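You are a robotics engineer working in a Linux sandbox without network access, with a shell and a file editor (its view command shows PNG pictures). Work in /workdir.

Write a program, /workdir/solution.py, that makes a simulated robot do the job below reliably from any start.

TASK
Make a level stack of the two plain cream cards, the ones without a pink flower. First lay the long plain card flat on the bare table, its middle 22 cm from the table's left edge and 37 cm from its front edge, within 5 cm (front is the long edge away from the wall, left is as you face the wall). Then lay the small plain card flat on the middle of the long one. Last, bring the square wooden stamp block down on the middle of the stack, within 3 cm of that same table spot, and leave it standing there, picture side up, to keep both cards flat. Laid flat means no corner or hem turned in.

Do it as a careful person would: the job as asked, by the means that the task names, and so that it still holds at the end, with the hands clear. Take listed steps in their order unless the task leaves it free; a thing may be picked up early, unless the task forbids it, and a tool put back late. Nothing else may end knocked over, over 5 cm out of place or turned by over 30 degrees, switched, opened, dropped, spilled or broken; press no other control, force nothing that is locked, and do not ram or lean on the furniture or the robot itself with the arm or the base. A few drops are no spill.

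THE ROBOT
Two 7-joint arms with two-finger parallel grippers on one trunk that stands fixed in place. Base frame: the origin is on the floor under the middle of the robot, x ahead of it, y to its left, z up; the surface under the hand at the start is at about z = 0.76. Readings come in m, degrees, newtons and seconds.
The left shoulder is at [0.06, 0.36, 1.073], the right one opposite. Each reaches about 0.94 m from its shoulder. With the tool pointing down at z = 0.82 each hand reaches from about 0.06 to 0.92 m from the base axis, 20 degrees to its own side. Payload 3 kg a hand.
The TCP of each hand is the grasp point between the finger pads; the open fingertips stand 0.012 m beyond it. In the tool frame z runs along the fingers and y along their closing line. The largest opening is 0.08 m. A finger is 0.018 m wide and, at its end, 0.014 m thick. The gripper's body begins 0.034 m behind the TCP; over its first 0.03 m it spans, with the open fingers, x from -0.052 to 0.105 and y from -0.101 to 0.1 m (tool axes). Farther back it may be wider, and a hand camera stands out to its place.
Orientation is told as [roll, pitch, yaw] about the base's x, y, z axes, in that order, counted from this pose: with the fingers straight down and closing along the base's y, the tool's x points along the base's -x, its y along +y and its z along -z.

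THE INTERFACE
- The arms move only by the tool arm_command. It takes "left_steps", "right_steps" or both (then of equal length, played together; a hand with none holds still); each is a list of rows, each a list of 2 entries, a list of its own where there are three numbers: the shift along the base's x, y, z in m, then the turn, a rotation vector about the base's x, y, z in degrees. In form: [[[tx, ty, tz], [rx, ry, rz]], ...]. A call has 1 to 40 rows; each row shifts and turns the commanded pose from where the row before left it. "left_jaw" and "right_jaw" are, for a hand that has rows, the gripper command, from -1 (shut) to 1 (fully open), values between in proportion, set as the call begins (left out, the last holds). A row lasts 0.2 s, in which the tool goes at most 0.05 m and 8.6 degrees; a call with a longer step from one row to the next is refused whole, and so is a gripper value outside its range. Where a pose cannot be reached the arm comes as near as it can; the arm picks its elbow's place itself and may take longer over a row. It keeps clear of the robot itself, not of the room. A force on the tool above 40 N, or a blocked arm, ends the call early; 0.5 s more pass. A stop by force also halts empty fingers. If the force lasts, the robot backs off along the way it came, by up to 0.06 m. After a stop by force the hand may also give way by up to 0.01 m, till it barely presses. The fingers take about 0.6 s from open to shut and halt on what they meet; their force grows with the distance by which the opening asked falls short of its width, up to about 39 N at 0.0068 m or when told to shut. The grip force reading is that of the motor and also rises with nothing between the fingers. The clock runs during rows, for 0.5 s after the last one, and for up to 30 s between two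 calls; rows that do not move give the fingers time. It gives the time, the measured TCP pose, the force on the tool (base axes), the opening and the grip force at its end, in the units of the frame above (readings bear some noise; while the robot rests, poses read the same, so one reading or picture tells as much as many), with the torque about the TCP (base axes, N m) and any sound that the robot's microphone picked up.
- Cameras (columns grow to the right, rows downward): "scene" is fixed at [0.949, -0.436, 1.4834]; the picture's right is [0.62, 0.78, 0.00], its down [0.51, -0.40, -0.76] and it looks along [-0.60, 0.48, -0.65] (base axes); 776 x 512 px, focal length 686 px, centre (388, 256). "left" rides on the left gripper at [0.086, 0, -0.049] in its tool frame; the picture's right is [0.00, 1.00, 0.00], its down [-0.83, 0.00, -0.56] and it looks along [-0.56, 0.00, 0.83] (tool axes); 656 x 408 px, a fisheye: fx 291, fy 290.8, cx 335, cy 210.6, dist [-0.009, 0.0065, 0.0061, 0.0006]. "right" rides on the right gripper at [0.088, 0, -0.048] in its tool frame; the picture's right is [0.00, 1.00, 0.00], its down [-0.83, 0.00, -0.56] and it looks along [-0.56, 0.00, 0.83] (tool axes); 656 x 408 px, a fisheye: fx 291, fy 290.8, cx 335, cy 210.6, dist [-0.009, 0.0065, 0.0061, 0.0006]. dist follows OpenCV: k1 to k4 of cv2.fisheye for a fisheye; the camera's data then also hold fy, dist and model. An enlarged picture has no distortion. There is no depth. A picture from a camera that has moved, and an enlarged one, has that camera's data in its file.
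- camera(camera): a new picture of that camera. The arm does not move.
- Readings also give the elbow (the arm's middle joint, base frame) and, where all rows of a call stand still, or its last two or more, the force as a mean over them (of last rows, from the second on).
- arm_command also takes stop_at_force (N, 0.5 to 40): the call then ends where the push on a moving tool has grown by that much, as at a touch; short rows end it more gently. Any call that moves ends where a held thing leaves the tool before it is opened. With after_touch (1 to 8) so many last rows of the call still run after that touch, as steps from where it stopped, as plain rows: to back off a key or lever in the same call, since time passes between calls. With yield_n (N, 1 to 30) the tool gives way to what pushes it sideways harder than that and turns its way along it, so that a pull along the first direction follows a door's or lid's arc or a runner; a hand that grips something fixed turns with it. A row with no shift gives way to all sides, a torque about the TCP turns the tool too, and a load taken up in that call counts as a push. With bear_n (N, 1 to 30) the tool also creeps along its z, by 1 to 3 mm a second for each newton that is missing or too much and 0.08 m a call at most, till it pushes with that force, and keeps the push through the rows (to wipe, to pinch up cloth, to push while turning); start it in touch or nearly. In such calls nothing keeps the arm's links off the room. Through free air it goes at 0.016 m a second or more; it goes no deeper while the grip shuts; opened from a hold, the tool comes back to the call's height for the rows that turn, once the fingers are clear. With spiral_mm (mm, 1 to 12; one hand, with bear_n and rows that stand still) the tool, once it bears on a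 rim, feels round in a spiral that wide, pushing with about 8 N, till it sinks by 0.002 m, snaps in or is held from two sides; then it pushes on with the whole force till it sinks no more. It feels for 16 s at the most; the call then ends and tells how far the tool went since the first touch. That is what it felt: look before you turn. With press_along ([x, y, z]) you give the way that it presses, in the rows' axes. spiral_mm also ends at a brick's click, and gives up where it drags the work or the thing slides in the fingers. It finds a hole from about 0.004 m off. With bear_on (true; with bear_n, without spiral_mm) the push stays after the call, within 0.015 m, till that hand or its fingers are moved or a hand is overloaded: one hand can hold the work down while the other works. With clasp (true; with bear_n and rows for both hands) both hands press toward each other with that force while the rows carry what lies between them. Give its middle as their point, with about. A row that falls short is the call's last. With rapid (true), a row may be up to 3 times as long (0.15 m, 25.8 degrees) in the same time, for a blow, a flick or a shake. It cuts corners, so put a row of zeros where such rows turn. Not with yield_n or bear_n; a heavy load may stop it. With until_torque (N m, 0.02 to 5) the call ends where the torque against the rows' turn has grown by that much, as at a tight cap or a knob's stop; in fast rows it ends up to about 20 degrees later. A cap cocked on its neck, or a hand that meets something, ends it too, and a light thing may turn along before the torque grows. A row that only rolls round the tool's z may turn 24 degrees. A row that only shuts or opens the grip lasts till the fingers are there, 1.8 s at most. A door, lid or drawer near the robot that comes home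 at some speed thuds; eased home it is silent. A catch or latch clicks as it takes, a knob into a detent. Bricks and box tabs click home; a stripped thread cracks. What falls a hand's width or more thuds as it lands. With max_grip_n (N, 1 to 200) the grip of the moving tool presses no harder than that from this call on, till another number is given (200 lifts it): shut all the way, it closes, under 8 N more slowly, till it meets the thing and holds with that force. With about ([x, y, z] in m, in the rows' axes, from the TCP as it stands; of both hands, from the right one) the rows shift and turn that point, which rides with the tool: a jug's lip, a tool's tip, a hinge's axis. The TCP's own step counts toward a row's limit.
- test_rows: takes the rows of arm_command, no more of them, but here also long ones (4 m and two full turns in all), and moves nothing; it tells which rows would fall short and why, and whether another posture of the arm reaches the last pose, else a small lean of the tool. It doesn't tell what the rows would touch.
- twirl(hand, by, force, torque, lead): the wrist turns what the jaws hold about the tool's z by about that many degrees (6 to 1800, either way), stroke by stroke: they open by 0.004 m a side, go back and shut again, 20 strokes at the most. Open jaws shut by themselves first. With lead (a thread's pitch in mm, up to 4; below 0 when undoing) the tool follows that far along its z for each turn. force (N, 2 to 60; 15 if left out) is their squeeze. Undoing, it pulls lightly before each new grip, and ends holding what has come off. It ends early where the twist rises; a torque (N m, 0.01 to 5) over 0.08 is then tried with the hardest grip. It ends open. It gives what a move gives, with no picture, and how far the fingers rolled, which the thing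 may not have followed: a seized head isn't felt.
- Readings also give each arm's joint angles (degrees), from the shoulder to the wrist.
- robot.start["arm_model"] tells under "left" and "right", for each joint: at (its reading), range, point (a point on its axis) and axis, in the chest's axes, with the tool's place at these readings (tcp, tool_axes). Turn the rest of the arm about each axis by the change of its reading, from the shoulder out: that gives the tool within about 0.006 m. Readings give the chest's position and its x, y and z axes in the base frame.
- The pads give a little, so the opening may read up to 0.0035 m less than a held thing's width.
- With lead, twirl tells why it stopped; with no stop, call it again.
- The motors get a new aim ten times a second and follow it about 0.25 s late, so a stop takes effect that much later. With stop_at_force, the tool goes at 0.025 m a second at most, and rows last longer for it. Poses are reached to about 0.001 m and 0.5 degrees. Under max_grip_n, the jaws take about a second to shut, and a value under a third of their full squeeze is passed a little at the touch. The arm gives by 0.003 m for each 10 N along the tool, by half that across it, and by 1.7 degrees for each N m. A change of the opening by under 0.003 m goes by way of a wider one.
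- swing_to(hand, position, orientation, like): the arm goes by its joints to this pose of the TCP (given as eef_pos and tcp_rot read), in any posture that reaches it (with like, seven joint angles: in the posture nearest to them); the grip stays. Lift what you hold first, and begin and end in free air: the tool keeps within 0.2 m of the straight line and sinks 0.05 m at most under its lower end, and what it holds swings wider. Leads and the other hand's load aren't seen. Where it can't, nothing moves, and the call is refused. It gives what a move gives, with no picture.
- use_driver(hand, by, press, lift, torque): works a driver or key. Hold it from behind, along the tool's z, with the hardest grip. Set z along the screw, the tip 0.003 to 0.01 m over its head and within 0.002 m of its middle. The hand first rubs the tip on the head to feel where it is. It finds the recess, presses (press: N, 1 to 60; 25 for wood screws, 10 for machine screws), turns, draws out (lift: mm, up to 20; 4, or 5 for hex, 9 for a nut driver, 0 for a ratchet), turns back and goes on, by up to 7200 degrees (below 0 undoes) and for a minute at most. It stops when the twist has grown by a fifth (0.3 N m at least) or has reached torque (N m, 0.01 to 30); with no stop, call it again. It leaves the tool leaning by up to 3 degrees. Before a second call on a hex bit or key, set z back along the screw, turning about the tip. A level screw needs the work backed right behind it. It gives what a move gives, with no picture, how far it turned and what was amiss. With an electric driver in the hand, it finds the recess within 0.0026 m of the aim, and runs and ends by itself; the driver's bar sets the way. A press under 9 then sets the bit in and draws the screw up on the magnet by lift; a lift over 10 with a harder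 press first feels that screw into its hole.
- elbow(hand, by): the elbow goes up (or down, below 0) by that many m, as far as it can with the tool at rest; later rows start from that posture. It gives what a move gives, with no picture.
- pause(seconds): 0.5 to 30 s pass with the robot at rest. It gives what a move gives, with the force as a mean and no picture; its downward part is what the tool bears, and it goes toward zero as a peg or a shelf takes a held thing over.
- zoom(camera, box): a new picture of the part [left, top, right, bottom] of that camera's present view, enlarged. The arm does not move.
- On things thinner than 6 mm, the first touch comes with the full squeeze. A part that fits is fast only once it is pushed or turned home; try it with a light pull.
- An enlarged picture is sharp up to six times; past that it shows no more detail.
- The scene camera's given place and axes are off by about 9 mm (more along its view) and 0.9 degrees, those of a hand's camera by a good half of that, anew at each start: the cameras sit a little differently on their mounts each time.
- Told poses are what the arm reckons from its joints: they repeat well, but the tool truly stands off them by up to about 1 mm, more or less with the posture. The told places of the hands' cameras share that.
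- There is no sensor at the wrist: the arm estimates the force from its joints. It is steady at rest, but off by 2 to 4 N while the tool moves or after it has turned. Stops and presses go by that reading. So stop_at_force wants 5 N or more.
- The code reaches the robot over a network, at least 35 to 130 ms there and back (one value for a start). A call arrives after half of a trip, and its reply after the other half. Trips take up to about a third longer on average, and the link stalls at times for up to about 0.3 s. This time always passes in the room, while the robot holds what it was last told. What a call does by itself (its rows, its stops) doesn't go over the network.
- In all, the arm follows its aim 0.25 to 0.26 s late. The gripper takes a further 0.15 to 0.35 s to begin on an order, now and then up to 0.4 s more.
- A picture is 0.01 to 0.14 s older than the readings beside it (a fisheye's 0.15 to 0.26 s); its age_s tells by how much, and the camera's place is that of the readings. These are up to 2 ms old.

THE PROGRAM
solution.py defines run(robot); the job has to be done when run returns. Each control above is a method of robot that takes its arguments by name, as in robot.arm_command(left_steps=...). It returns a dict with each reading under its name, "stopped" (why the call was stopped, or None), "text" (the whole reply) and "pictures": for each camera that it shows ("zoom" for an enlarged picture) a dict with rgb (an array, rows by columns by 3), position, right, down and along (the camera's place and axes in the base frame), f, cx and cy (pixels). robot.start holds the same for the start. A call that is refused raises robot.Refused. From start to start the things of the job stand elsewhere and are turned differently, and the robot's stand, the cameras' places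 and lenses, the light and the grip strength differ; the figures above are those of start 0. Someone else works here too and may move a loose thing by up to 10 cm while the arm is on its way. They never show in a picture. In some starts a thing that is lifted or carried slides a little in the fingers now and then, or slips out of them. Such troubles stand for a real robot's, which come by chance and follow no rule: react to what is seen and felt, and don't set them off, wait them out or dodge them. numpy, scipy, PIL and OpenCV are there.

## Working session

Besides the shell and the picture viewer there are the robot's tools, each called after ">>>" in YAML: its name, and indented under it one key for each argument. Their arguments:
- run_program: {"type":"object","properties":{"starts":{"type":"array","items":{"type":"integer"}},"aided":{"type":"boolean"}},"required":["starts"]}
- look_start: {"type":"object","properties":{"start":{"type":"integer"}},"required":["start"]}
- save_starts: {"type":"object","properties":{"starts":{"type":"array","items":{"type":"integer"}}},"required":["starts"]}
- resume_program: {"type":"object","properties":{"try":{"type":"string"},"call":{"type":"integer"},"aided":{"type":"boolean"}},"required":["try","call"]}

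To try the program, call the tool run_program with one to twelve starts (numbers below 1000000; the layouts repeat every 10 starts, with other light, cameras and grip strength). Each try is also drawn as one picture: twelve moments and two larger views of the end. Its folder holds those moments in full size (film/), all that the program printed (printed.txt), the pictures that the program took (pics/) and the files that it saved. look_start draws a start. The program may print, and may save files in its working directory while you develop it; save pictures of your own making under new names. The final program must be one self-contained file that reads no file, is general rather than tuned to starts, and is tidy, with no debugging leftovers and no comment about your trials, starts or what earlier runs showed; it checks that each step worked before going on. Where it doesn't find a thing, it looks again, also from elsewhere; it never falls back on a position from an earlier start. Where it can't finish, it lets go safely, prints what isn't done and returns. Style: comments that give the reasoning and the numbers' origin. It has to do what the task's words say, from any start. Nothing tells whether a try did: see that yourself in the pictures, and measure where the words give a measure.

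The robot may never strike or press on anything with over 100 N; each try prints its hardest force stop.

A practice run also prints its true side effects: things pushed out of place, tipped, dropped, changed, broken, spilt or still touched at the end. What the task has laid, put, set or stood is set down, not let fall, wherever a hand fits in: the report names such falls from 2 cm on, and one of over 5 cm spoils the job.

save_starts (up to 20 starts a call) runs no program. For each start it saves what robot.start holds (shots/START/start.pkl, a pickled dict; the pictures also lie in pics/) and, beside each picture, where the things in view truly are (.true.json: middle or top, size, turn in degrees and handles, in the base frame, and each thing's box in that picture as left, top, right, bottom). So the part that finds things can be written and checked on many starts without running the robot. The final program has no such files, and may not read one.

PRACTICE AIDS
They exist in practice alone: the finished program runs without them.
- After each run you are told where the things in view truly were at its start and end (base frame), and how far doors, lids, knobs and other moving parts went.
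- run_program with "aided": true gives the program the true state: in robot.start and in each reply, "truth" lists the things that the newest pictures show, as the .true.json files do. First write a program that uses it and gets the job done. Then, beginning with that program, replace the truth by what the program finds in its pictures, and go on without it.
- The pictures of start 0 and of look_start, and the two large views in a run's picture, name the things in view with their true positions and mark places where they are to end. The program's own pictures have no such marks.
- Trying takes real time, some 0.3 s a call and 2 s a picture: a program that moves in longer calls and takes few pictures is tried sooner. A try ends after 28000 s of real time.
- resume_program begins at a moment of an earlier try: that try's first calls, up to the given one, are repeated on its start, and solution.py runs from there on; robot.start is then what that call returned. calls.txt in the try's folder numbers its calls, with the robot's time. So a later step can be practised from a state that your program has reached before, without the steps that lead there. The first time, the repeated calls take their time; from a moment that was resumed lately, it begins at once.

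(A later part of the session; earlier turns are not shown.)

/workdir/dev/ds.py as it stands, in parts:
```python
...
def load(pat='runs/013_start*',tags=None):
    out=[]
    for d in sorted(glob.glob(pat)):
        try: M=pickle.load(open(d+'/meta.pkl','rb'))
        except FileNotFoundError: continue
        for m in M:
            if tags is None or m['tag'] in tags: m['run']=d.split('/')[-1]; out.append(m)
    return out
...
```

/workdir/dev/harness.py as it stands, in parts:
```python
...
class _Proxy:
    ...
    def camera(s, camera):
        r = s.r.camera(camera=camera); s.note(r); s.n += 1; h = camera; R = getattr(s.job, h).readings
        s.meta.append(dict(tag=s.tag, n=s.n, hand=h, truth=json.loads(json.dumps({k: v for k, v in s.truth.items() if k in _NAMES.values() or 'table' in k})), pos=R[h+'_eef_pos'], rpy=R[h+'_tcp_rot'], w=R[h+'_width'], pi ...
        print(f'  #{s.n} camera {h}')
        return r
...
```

```bash
cd /workdir; cat > dev/cams.py <<'E'
import sys,glob,json
for d in sys.argv[1:]:
    print(d[5:], end=': ')
    for f in sorted(glob.glob(f'{d}/pics/*.json'))[10:]:
        j=json.load(open(f)); n=f.split('/')[-1][:-5]; print(n[:3]+n[4], '%d,%d,%d'%tuple(round(100*v) for v in j['position']), end='; ')
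    print()
E
python dev/cams.py runs/028_start{9153,52706,12484,80218,99999}
```

```text
028_start9153: 020l 26,-8,93; 025l 28,-7,82; 032l 52,8,96; 035l 25,-22,93; 040l 27,-22,82; 051l 51,8,96; 055r 30,-40,95; 057r 30,-40,88; 070r 35,-18,96; 074l 32,-18,93; 077l 32,-18,86; 090l 51,8,96; 093l 47,5,93; 095l 49,8,93; 097l 49,8,86; 107l 52,8,96; 109l 47,5,93; 111l 49,8,93; 113l 49,7,86; 124l 35,12,96; 126l 47,5,93; 128l 38,9,93; 131l 38,9,86; 142l 35,12,96; 144l 47,5,93; 150l 49,5,82; 155l 52,8,96; 158l 32,12,93; 160l 33,12,86; 170l 46,9,96; 172l 37,12,93; 174l 37,12,86; 187l 51,8,96; 189l 49,8,93; 191l 50,8,86; 200l 52,8,95; 202l 49,8,93; 204l 49,8,86; 215l 51,7,96; 
028_start52706: 021l 31,-2,93; 026l 33,-2,82; 032l 57,13,96; 035l 29,-17,93; 040l 31,-17,82; 051l 56,13,96; 055r 26,-35,97; 057r 26,-35,90; 070r 37,-19,97; 074l 33,-19,93; 077l 33,-19,86; 088l 41,-10,96; 090l 34,-17,93; 092l 34,-17,86; 105l 57,13,96; 
028_start12484: 020l 26,3,93; 025l 28,3,82; 028l 31,3,96; 031l 26,2,93; 041l 51,18,96; 044l 24,-12,93; 049l 27,-12,82; 060l 52,18,96; 064r 33,-42,93; 066r 33,-43,86; 079r 35,-20,95; 083l 32,-20,93; 086l 33,-20,86; 098l 52,18,96; 
028_start80218: 021l 27,12,93; 026l 29,12,82; 032l 52,28,96; 035l 25,-1,93; 040l 26,-2,82; 051l 51,28,96; 053l 15,-20,93; 056l 15,-20,86; 067l 48,23,96; 070l 41,17,93; 072l 41,17,86; 085l 52,28,96; 
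028_start99999: 020l 26,3,93; 025l 29,3,82; 031l 52,18,96; 034l 25,-12,93; 039l 27,-12,82; 050l 52,18,96; 053l 30,-19,93; 055l 31,-19,86; 066l 42,-1,96; 069l 36,-7,93; 071l 36,-7,86; 082l 49,12,96; 085l 43,6,93; 087l 42,6,86; 099l 52,18,96; 
```

```bash
cd /workdir && A=runs/028_start9153/pics; python - <<'E'
from PIL import Image, ImageDraw
A='runs/028_start9153/pics/'
fs=['051','090','093','095','107','109','124','126','142','144','155','187','189','200','215']
M=Image.new('RGB',(5*300,3*330))
for k,f in enumerate(fs):
    im=Image.open(A+f+'_left.png').convert('RGB').crop((185,20,485,350))
    ImageDraw.Draw(im).text((3,3),f,fill=(255,0,0))
    M.paste(im,((k%5)*300,(k//5)*330))
M.save('/tmp/m.png')
E
```

```text
(no output)
```

View /tmp/m.png

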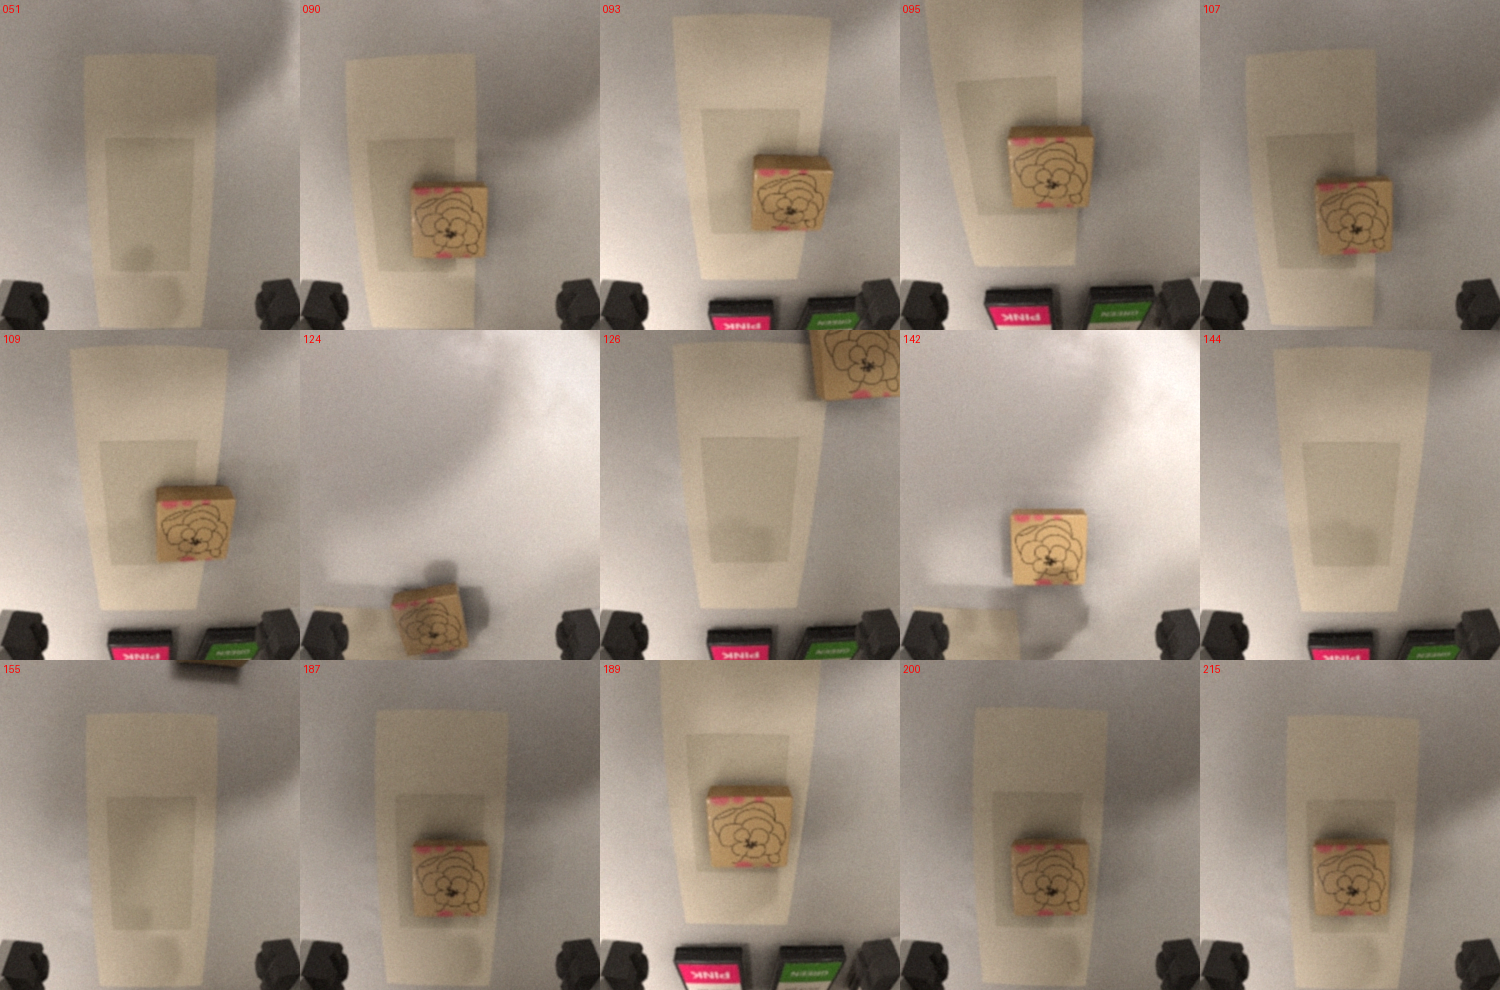

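```bash
cd /workdir && cp solution.py dev/main_v4_20of20.py && cat dev/main.py dev/harness.py > solution.py
```

```text
(no output)
```

>>> run_program:
  starts: [9153,52706]
  aided: true

```text
start 9153: the program ran to its end; ended at 131 s after 72 calls; force stops 0; side effects: none; picture: runs/029_start9153/film.png
truly, at the start (base frame, m): blank card middle [0.37, -0.07, 0.76], its own corners [[0.261, -0.03, 0.76], [0.264, -0.118, 0.76], [0.479, -0.111, 0.76], [0.476, -0.022, 0.76]], 100% lying open; table left side top [0.58, 0.08, 0.76], turned -90.0 degrees; paper offcut middle [0.35, -0.23, 0.76], its own corners [[0.304, -0.194, 0.76], [0.297, -0.254, 0.76], [0.396, -0.266, 0.76], [0.403, -0.206, 0.76]], 100% lying open; rose rubber stamp middle [0.359, -0.367, 0.771], turned -149.0 degrees; porcelain palette middle [0.679, -0.366, 0.771], turned -55.0 degrees; cutting mat middle [0.701, -0.45, 0.761], turned -90.0 degrees; stamped flower card middle [0.643, -0.522, 0.763], its own corners [[0.535, -0.478, 0.763], [0.536, -0.567, 0.763], [0.752, -0.565, 0.763], [0.751, -0.477, 0.763]], 100% lying open; water brush head middle [0.718, -0.571, 0.77], turned -178.0 degrees; white lamp head middle [0.796, -0.066, 1.188], turned to -0.0 degrees (shut 0.0, open 35.0); pink ink pad lid middle [0.762, 0.045, 0.774], turned -87.0 degrees; green ink pad lid middle [0.762, 0.14, 0.774], turned -94.0 degrees; pink ink pad middle [0.762, 0.045, 0.767], turned -87.0 degrees; green ink pad middle [0.762, 0.14, 0.767], turned -94.0 degrees; water brush middle [0.721, -0.641, 0.77], turned -178.0 degrees; blue ink pad lid middle [0.762, 0.235, 0.774], turned -88.0 degrees; blue ink pad middle [0.762, 0.235, 0.767], turned -88.0 degrees
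truly, at the end (base frame, m): blank card middle [0.579, 0.078, 0.76], its own corners [[0.47, 0.122, 0.76], [0.471, 0.033, 0.76], [0.687, 0.034, 0.76], [0.686, 0.122, 0.76]], 100% lying open; table left side top [0.58, 0.08, 0.76], turned -90.0 degrees; paper offcut middle [0.578, 0.079, 0.761], its own corners [[0.527, 0.108, 0.761], [0.528, 0.048, 0.761], [0.628, 0.049, 0.761], [0.627, 0.109, 0.761]], 100% lying open; rose rubber stamp middle [0.578, 0.077, 0.773], turned -179.0 degrees; stamped flower card middle [0.643, -0.522, 0.763], its own corners [[0.535, -0.478, 0.763], [0.536, -0.567, 0.763], [0.752, -0.565, 0.763], [0.751, -0.477, 0.763]], 100% lying open; water brush head middle [0.718, -0.571, 0.77], turned -178.0 degrees; water brush middle [0.721, -0.641, 0.77], turned -178.0 degrees; cutting mat middle [0.701, -0.45, 0.761], turned -90.0 degrees; porcelain palette middle [0.679, -0.366, 0.771], turned -55.0 degrees
truly, parts that move: white lamp head turns from 0 (shut) to 35 (open) degrees: -0 at the start, -0 to -0 on the way, -0 at the end; water brush tuft turns from 0 (shut) to 65 (open) degrees: 0 at the start, 0 to 0 on the way, 0 at the end

start 52706: the program ran to its end; ended at 150 s after 85 calls; force stops 0; side effects: none; picture: runs/029_start52706/film.png
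truly, at the start (base frame, m): blank card middle [0.42, -0.02, 0.76], its own corners [[0.311, 0.02, 0.76], [0.314, -0.068, 0.76], [0.529, -0.06, 0.76], [0.526, 0.028, 0.76]], 100% lying open; table left side top [0.63, 0.13, 0.76], turned -90.0 degrees; paper offcut middle [0.4, -0.18, 0.76], its own corners [[0.354, -0.144, 0.76], [0.347, -0.204, 0.76], [0.446, -0.216, 0.76], [0.453, -0.156, 0.76]], 100% lying open; rose rubber stamp middle [0.293, -0.375, 0.771], turned -132.0 degrees; white lamp head middle [0.846, -0.016, 1.188], turned to -0.0 degrees (shut 0.0, open 35.0); green ink pad lid middle [0.812, 0.19, 0.774], turned -94.0 degrees; green ink pad middle [0.812, 0.19, 0.767], turned -94.0 degrees; pink ink pad lid middle [0.812, 0.095, 0.774], turned -87.0 degrees; blue ink pad lid middle [0.812, 0.285, 0.774], turned -88.0 degrees; pink ink pad middle [0.812, 0.095, 0.767], turned -87.0 degrees; blue ink pad middle [0.812, 0.285, 0.767], turned -88.0 degrees; porcelain palette middle [0.729, -0.315, 0.771], turned -55.0 degrees; purple ink cap middle [0.975, 0.178, 0.822], turned -88.0 degrees; orange ink cap middle [0.975, 0.212, 0.822], turned -85.0 degrees; blue ink cap middle [0.975, 0.144, 0.822], turned -97.0 degrees; yellow ink cap middle [0.975, 0.246, 0.822], turned -98.0 degrees
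truly, at the end (base frame, m): blank card middle [0.628, 0.131, 0.76], its own corners [[0.521, 0.176, 0.76], [0.52, 0.088, 0.76], [0.736, 0.085, 0.76], [0.737, 0.174, 0.76]], 100% lying open; table left side top [0.63, 0.13, 0.76], turned -90.0 degrees; paper offcut middle [0.628, 0.13, 0.761], its own corners [[0.578, 0.161, 0.761], [0.577, 0.101, 0.761], [0.677, 0.1, 0.761], [0.678, 0.16, 0.761]], 100% lying open; rose rubber stamp middle [0.629, 0.131, 0.773], turned -90.0 degrees; stamped flower card middle [0.693, -0.471, 0.763], its own corners [[0.585, -0.428, 0.763], [0.586, -0.517, 0.763], [0.802, -0.515, 0.763], [0.801, -0.426, 0.763]], 100% lying open
truly, parts that move: white lamp head turns from 0 (shut) to 35 (open) degrees: -0 at the start, -0 to -0 on the way, -0 at the end
```

```bash
cd /workdir && sed -n '58,74p' runs/028_start9153/calls.txt | tr '\n' ';'; echo; sed -n '58,74p' runs/028_start52706/calls.txt | tr '\n' ';'; echo; grep -E "^  #(6[3-9]|7[0-2]) " runs/029_start52706/log.txt | cut -c1-190; cat > solution.py <<'E'
def run(robot):
    s = robot.start
    print({k: v for k, v in s.items() if k.startswith('left_') and 'joint' not in k and 'elbow' not in k}, s.get('stopped'))
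    for cam in ('left', 'scene'):
        r = robot.camera(camera=cam)
        print([(t['name'], t.get('centre'), t.get('yaw'), t.get('tilt')) for t in r.get('truth', []) if t['name'] in ('blank card', 'paper offcut', 'rose rubber stamp')])
E
```

```text
58 106.2 s arm_command;59 106.2 s camera;60 107.8 s arm_command;61 107.8 s camera;62 109.8 s arm_command;63 111.9 s arm_command;64 113.1 s arm_command;65 115.8 s arm_command;66 119.5 s arm_command;67 122.9 s arm_command;68 124.3 s arm_command;69 126.2 s arm_command;70 127.4 s arm_command;71 128.8 s arm_command;72 128.9 s camera;73 130.8 s arm_command;74 130.9 s camera;
58 106.8 s arm_command;59 106.9 s camera;60 108.5 s arm_command;61 108.5 s camera;62 110.5 s arm_command;63 112.6 s arm_command;64 113.8 s arm_command;65 116.0 s arm_command;66 118.0 s arm_command;67 120.0 s arm_command;68 120.9 s arm_command;69 122.3 s arm_command;70 122.4 s camera;71 124.1 s arm_command;72 124.2 s camera;73 126.0 s arm_command;74 126.0 s camera;
  #63 t=111.1 l n=2 p=[0.4165, -0.1877, 0.7769] r=[0.1, -0.1, 0.0] F=[1.4, 0.1, -1.2] w=0.0477 g=22.3 
  #64 t=112.2 l n=3 p=[0.4165, -0.1877, 0.7769] r=[0.1, -0.1, 0.0] F=[1.3, 0.1, -1.2] w=0.0477 g=21.6 
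  #65 t=114.4 l n=8 p=[0.4163, -0.1873, 0.8043] r=[0.2, -0.1, 0.0] F=[-0.1, 0.5, -0.3] w=0.0484 g=0.0 
  #66 t=115.6 l n=20 p=[0.435, -0.1594, 0.8044] r=[0.2, -0.1, 0.1] F=[0.6, 0.9, -1.5] w=0.0 g=17.1 stopped in row 4 (left hand): the held thing left the tool; the commanded pose is now the m
  #67 t=117.6 l n=4 p=[0.4336, -0.1606, 0.8047] r=[0.2, -0.1, 0.0] F=[0.7, 0.2, -1.5] w=0.08 g=0.1 
  #68 t=118.6 l n=2 p=[0.4339, -0.1607, 0.8228] r=[0.1, -0.1, 0.0] F=[0.4, 0.4, -0.5] w=0.08 g=0.1 
  #69 t=119.9 l n=4 p=[0.4336, -0.1607, 0.8795] r=[0.0, 20.1, -0.2] F=[-0.4, -0.3, 0.1] w=0.08 g=0.0 
  #70 camera left
  #71 t=122.4 l n=5 p=[0.416, -0.191, 0.8796] r=[-0.1, 0.0, -18.2] F=[0.2, 2.2, -0.9] w=0.08 g=0.0 
  #72 camera left
```

>>> resume_program:
  try: "028_start9153"
  call: 68
  aided: true

```text
start 9153: the program ran to its end; ended at 124 s after 2 calls; force stops 0; side effects: rose stamp is still touched; picture: runs/030_start9153/film.png
truly, at the start (base frame, m): blank card middle [0.37, -0.07, 0.76], its own corners [[0.261, -0.03, 0.76], [0.264, -0.118, 0.76], [0.479, -0.111, 0.76], [0.476, -0.022, 0.76]], 100% lying open; table left side top [0.58, 0.08, 0.76], turned -90.0 degrees; paper offcut middle [0.35, -0.23, 0.76], its own corners [[0.304, -0.194, 0.76], [0.297, -0.254, 0.76], [0.396, -0.266, 0.76], [0.403, -0.206, 0.76]], 100% lying open; rose rubber stamp middle [0.359, -0.367, 0.771], turned -149.0 degrees; porcelain palette middle [0.679, -0.366, 0.771], turned -55.0 degrees; cutting mat middle [0.701, -0.45, 0.761], turned -90.0 degrees; stamped flower card middle [0.643, -0.522, 0.763], its own corners [[0.535, -0.478, 0.763], [0.536, -0.567, 0.763], [0.752, -0.565, 0.763], [0.751, -0.477, 0.763]], 100% lying open; water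 brush head middle [0.718, -0.571, 0.77], turned -178.0 degrees; white lamp head middle [0.796, -0.066, 1.188], turned to -0.0 degrees (shut 0.0, open 35.0); pink ink pad lid middle [0.762, 0.045, 0.774], turned -87.0 degrees; green ink pad lid middle [0.762, 0.14, 0.774], turned -94.0 degrees; pink ink pad middle [0.762, 0.045, 0.767], turned -87.0 degrees; green ink pad middle [0.762, 0.14, 0.767], turned -94.0 degrees; water brush middle [0.721, -0.641, 0.77], turned -178.0 degrees; blue ink pad lid middle [0.762, 0.235, 0.774], turned -88.0 degrees; blue ink pad middle [0.762, 0.235, 0.767], turned -88.0 degrees
truly, at the end (base frame, m): blank card middle [0.577, 0.056, 0.76], its own corners [[0.469, 0.1, 0.76], [0.469, 0.012, 0.76], [0.685, 0.012, 0.76], [0.685, 0.1, 0.76]], 100% lying open; table left side top [0.58, 0.08, 0.76], turned -90.0 degrees; paper offcut middle [0.576, 0.055, 0.761], its own corners [[0.526, 0.085, 0.761], [0.526, 0.025, 0.761], [0.626, 0.025, 0.761], [0.626, 0.085, 0.761]], 100% lying open; rose rubber stamp middle [0.579, 0.077, 0.773], turned 179.0 degrees; pink ink pad lid middle [0.762, 0.045, 0.774], turned -87.0 degrees; pink ink pad middle [0.762, 0.045, 0.767], turned -87.0 degrees; green ink pad lid middle [0.762, 0.14, 0.774], turned -94.0 degrees; green ink pad middle [0.762, 0.14, 0.767], turned -94.0 degrees; blue ink pad lid middle [0.762, 0.235, 0.774], turned -88.0 degrees; blue ink pad middle [0.762, 0.235, 0.767], turned -88.0 degrees; teal ink bottle middle [0.925, 0.06, 0.797], turned -82.0 degrees; blue ink bottle middle [0.925, 0.094, 0.797], turned -97.0 degrees; teal ink cap middle [0.925, 0.06, 0.822], turned -82.0 degrees; blue ink cap middle [0.925, 0.094, 0.822], turned -97.0 degrees; green ink bottle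 middle [0.925, 0.026, 0.797], turned -93.0 degrees; purple ink bottle middle [0.925, 0.128, 0.797], turned -88.0 degrees
truly, parts that move: white lamp head turns from 0 (shut) to 35 (open) degrees: -0 at the start, -0 to -0 on the way, -0 at the end
{'left_eef_pos': [0.5785, 0.0767, 0.7931], 'left_tcp_rot': [0.1, -0.2, -0.8], 'left_contact_force': [0.2, 0.0, 1.0], 'left_torque': [0.06, -0.01, 0.07], 'left_width': 0.0469, 'left_finger_force': 23.7} stopped in row 4 (left hand): the force on the tool changed by as much as was asked; the commanded pose now lies on the row's line, as far along as the tool got
[('blank card', [0.577, 0.06, 0.76], None, None), ('paper offcut', [0.576, 0.059, 0.761], None, None), ('rose rubber stamp', [0.579, 0.077, 0.773], 179.0, 1)]
[('blank card', [0.577, 0.056, 0.76], None, None), ('paper offcut', [0.576, 0.056, 0.761], None, None), ('rose rubber stamp', [0.579, 0.077, 0.773], 179.0, 1)]
```

>>> resume_program:
  try: "028_start52706"
  call: 66
  aided: true

```text
start 52706: the program ran to its end; ended at 118 s after 2 calls; force stops 1, the hardest at 40 N; side effects: none; picture: runs/031_start52706/film.png
truly, at the start (base frame, m): blank card middle [0.42, -0.02, 0.76], its own corners [[0.311, 0.02, 0.76], [0.314, -0.068, 0.76], [0.529, -0.06, 0.76], [0.526, 0.028, 0.76]], 100% lying open; table left side top [0.63, 0.13, 0.76], turned -90.0 degrees; paper offcut middle [0.4, -0.18, 0.76], its own corners [[0.354, -0.144, 0.76], [0.347, -0.204, 0.76], [0.446, -0.216, 0.76], [0.453, -0.156, 0.76]], 100% lying open; rose rubber stamp middle [0.293, -0.375, 0.771], turned -132.0 degrees; white lamp head middle [0.846, -0.016, 1.188], turned to -0.0 degrees (shut 0.0, open 35.0); green ink pad lid middle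 [0.812, 0.19, 0.774], turned -94.0 degrees; green ink pad middle [0.812, 0.19, 0.767], turned -94.0 degrees; pink ink pad lid middle [0.812, 0.095, 0.774], turned -87.0 degrees; blue ink pad lid middle [0.812, 0.285, 0.774], turned -88.0 degrees; pink ink pad middle [0.812, 0.095, 0.767], turned -87.0 degrees; blue ink pad middle [0.812, 0.285, 0.767], turned -88.0 degrees; porcelain palette middle [0.729, -0.315, 0.771], turned -55.0 degrees; purple ink cap middle [0.975, 0.178, 0.822], turned -88.0 degrees; orange ink cap middle [0.975, 0.212, 0.822], turned -85.0 degrees; blue ink cap middle [0.975, 0.144, 0.822], turned -97.0 degrees; yellow ink cap middle [0.975, 0.246, 0.822], turned -98.0 degrees
truly, at the end (base frame, m): blank card middle [0.632, 0.13, 0.76], its own corners [[0.524, 0.175, 0.76], [0.524, 0.086, 0.76], [0.74, 0.086, 0.76], [0.74, 0.174, 0.76]], 100% lying open; table left side top [0.63, 0.13, 0.76], turned -90.0 degrees; paper offcut middle [0.63, 0.131, 0.761], its own corners [[0.58, 0.161, 0.761], [0.58, 0.101, 0.761], [0.68, 0.101, 0.761], [0.68, 0.161, 0.761]], 100% lying open; rose rubber stamp middle [0.428, -0.17, 0.771], turned -90.0 degrees; porcelain palette middle [0.729, -0.315, 0.771], turned -55.0 degrees; pink ink pad lid middle [0.812, 0.095, 0.774], turned -87.0 degrees; pink ink pad middle [0.812, 0.095, 0.767], turned -87.0 degrees; stamped flower card middle [0.693, -0.471, 0.763], its own corners [[0.585, -0.428, 0.763], [0.586, -0.517, 0.763], [0.802, -0.515, 0.763], [0.801, -0.426, 0.763]], 100% lying open; cutting mat middle [0.751, -0.4, 0.761], turned -90.0 degrees; green ink pad lid middle [0.812, 0.19, 0.774], turned -94.0 degrees; green ink pad middle [0.812, 0.19, 0.767], turned -94.0 degrees
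truly, parts that move: white lamp head turns from 0 (shut) to 35 (open) degrees: -0 at the start, -0 to -0 on the way, -0 at the end
{'left_eef_pos': [0.4772, -0.0938, 0.8044], 'left_tcp_rot': [0.1, 0.3, 0.1], 'left_contact_force': [0.1, -0.6, 0.0], 'left_torque': [-0.07, -0.04, -0.04], 'left_width': 0.0, 'left_finger_force': 17.6} stopped in row 8 (left hand): the held thing left the tool; the commanded pose is now the measured one
[('blank card', [0.632, 0.13, 0.76], None, None), ('paper offcut', [0.63, 0.131, 0.761], None, None), ('rose rubber stamp', [0.428, -0.17, 0.771], -90.0, 0)]
[('blank card', [0.632, 0.13, 0.76], None, None), ('paper offcut', [0.63, 0.131, 0.761], None, None), ('rose rubber stamp', [0.428, -0.17, 0.771], -90.0, 0)]
```

```bash
cd /workdir && cp dev/main_v4_20of20.py solution.py && cmp solution.py dev/main.py && cmp solution.py runs/028_start2310/solution.py && echo same
```

```text
same
```

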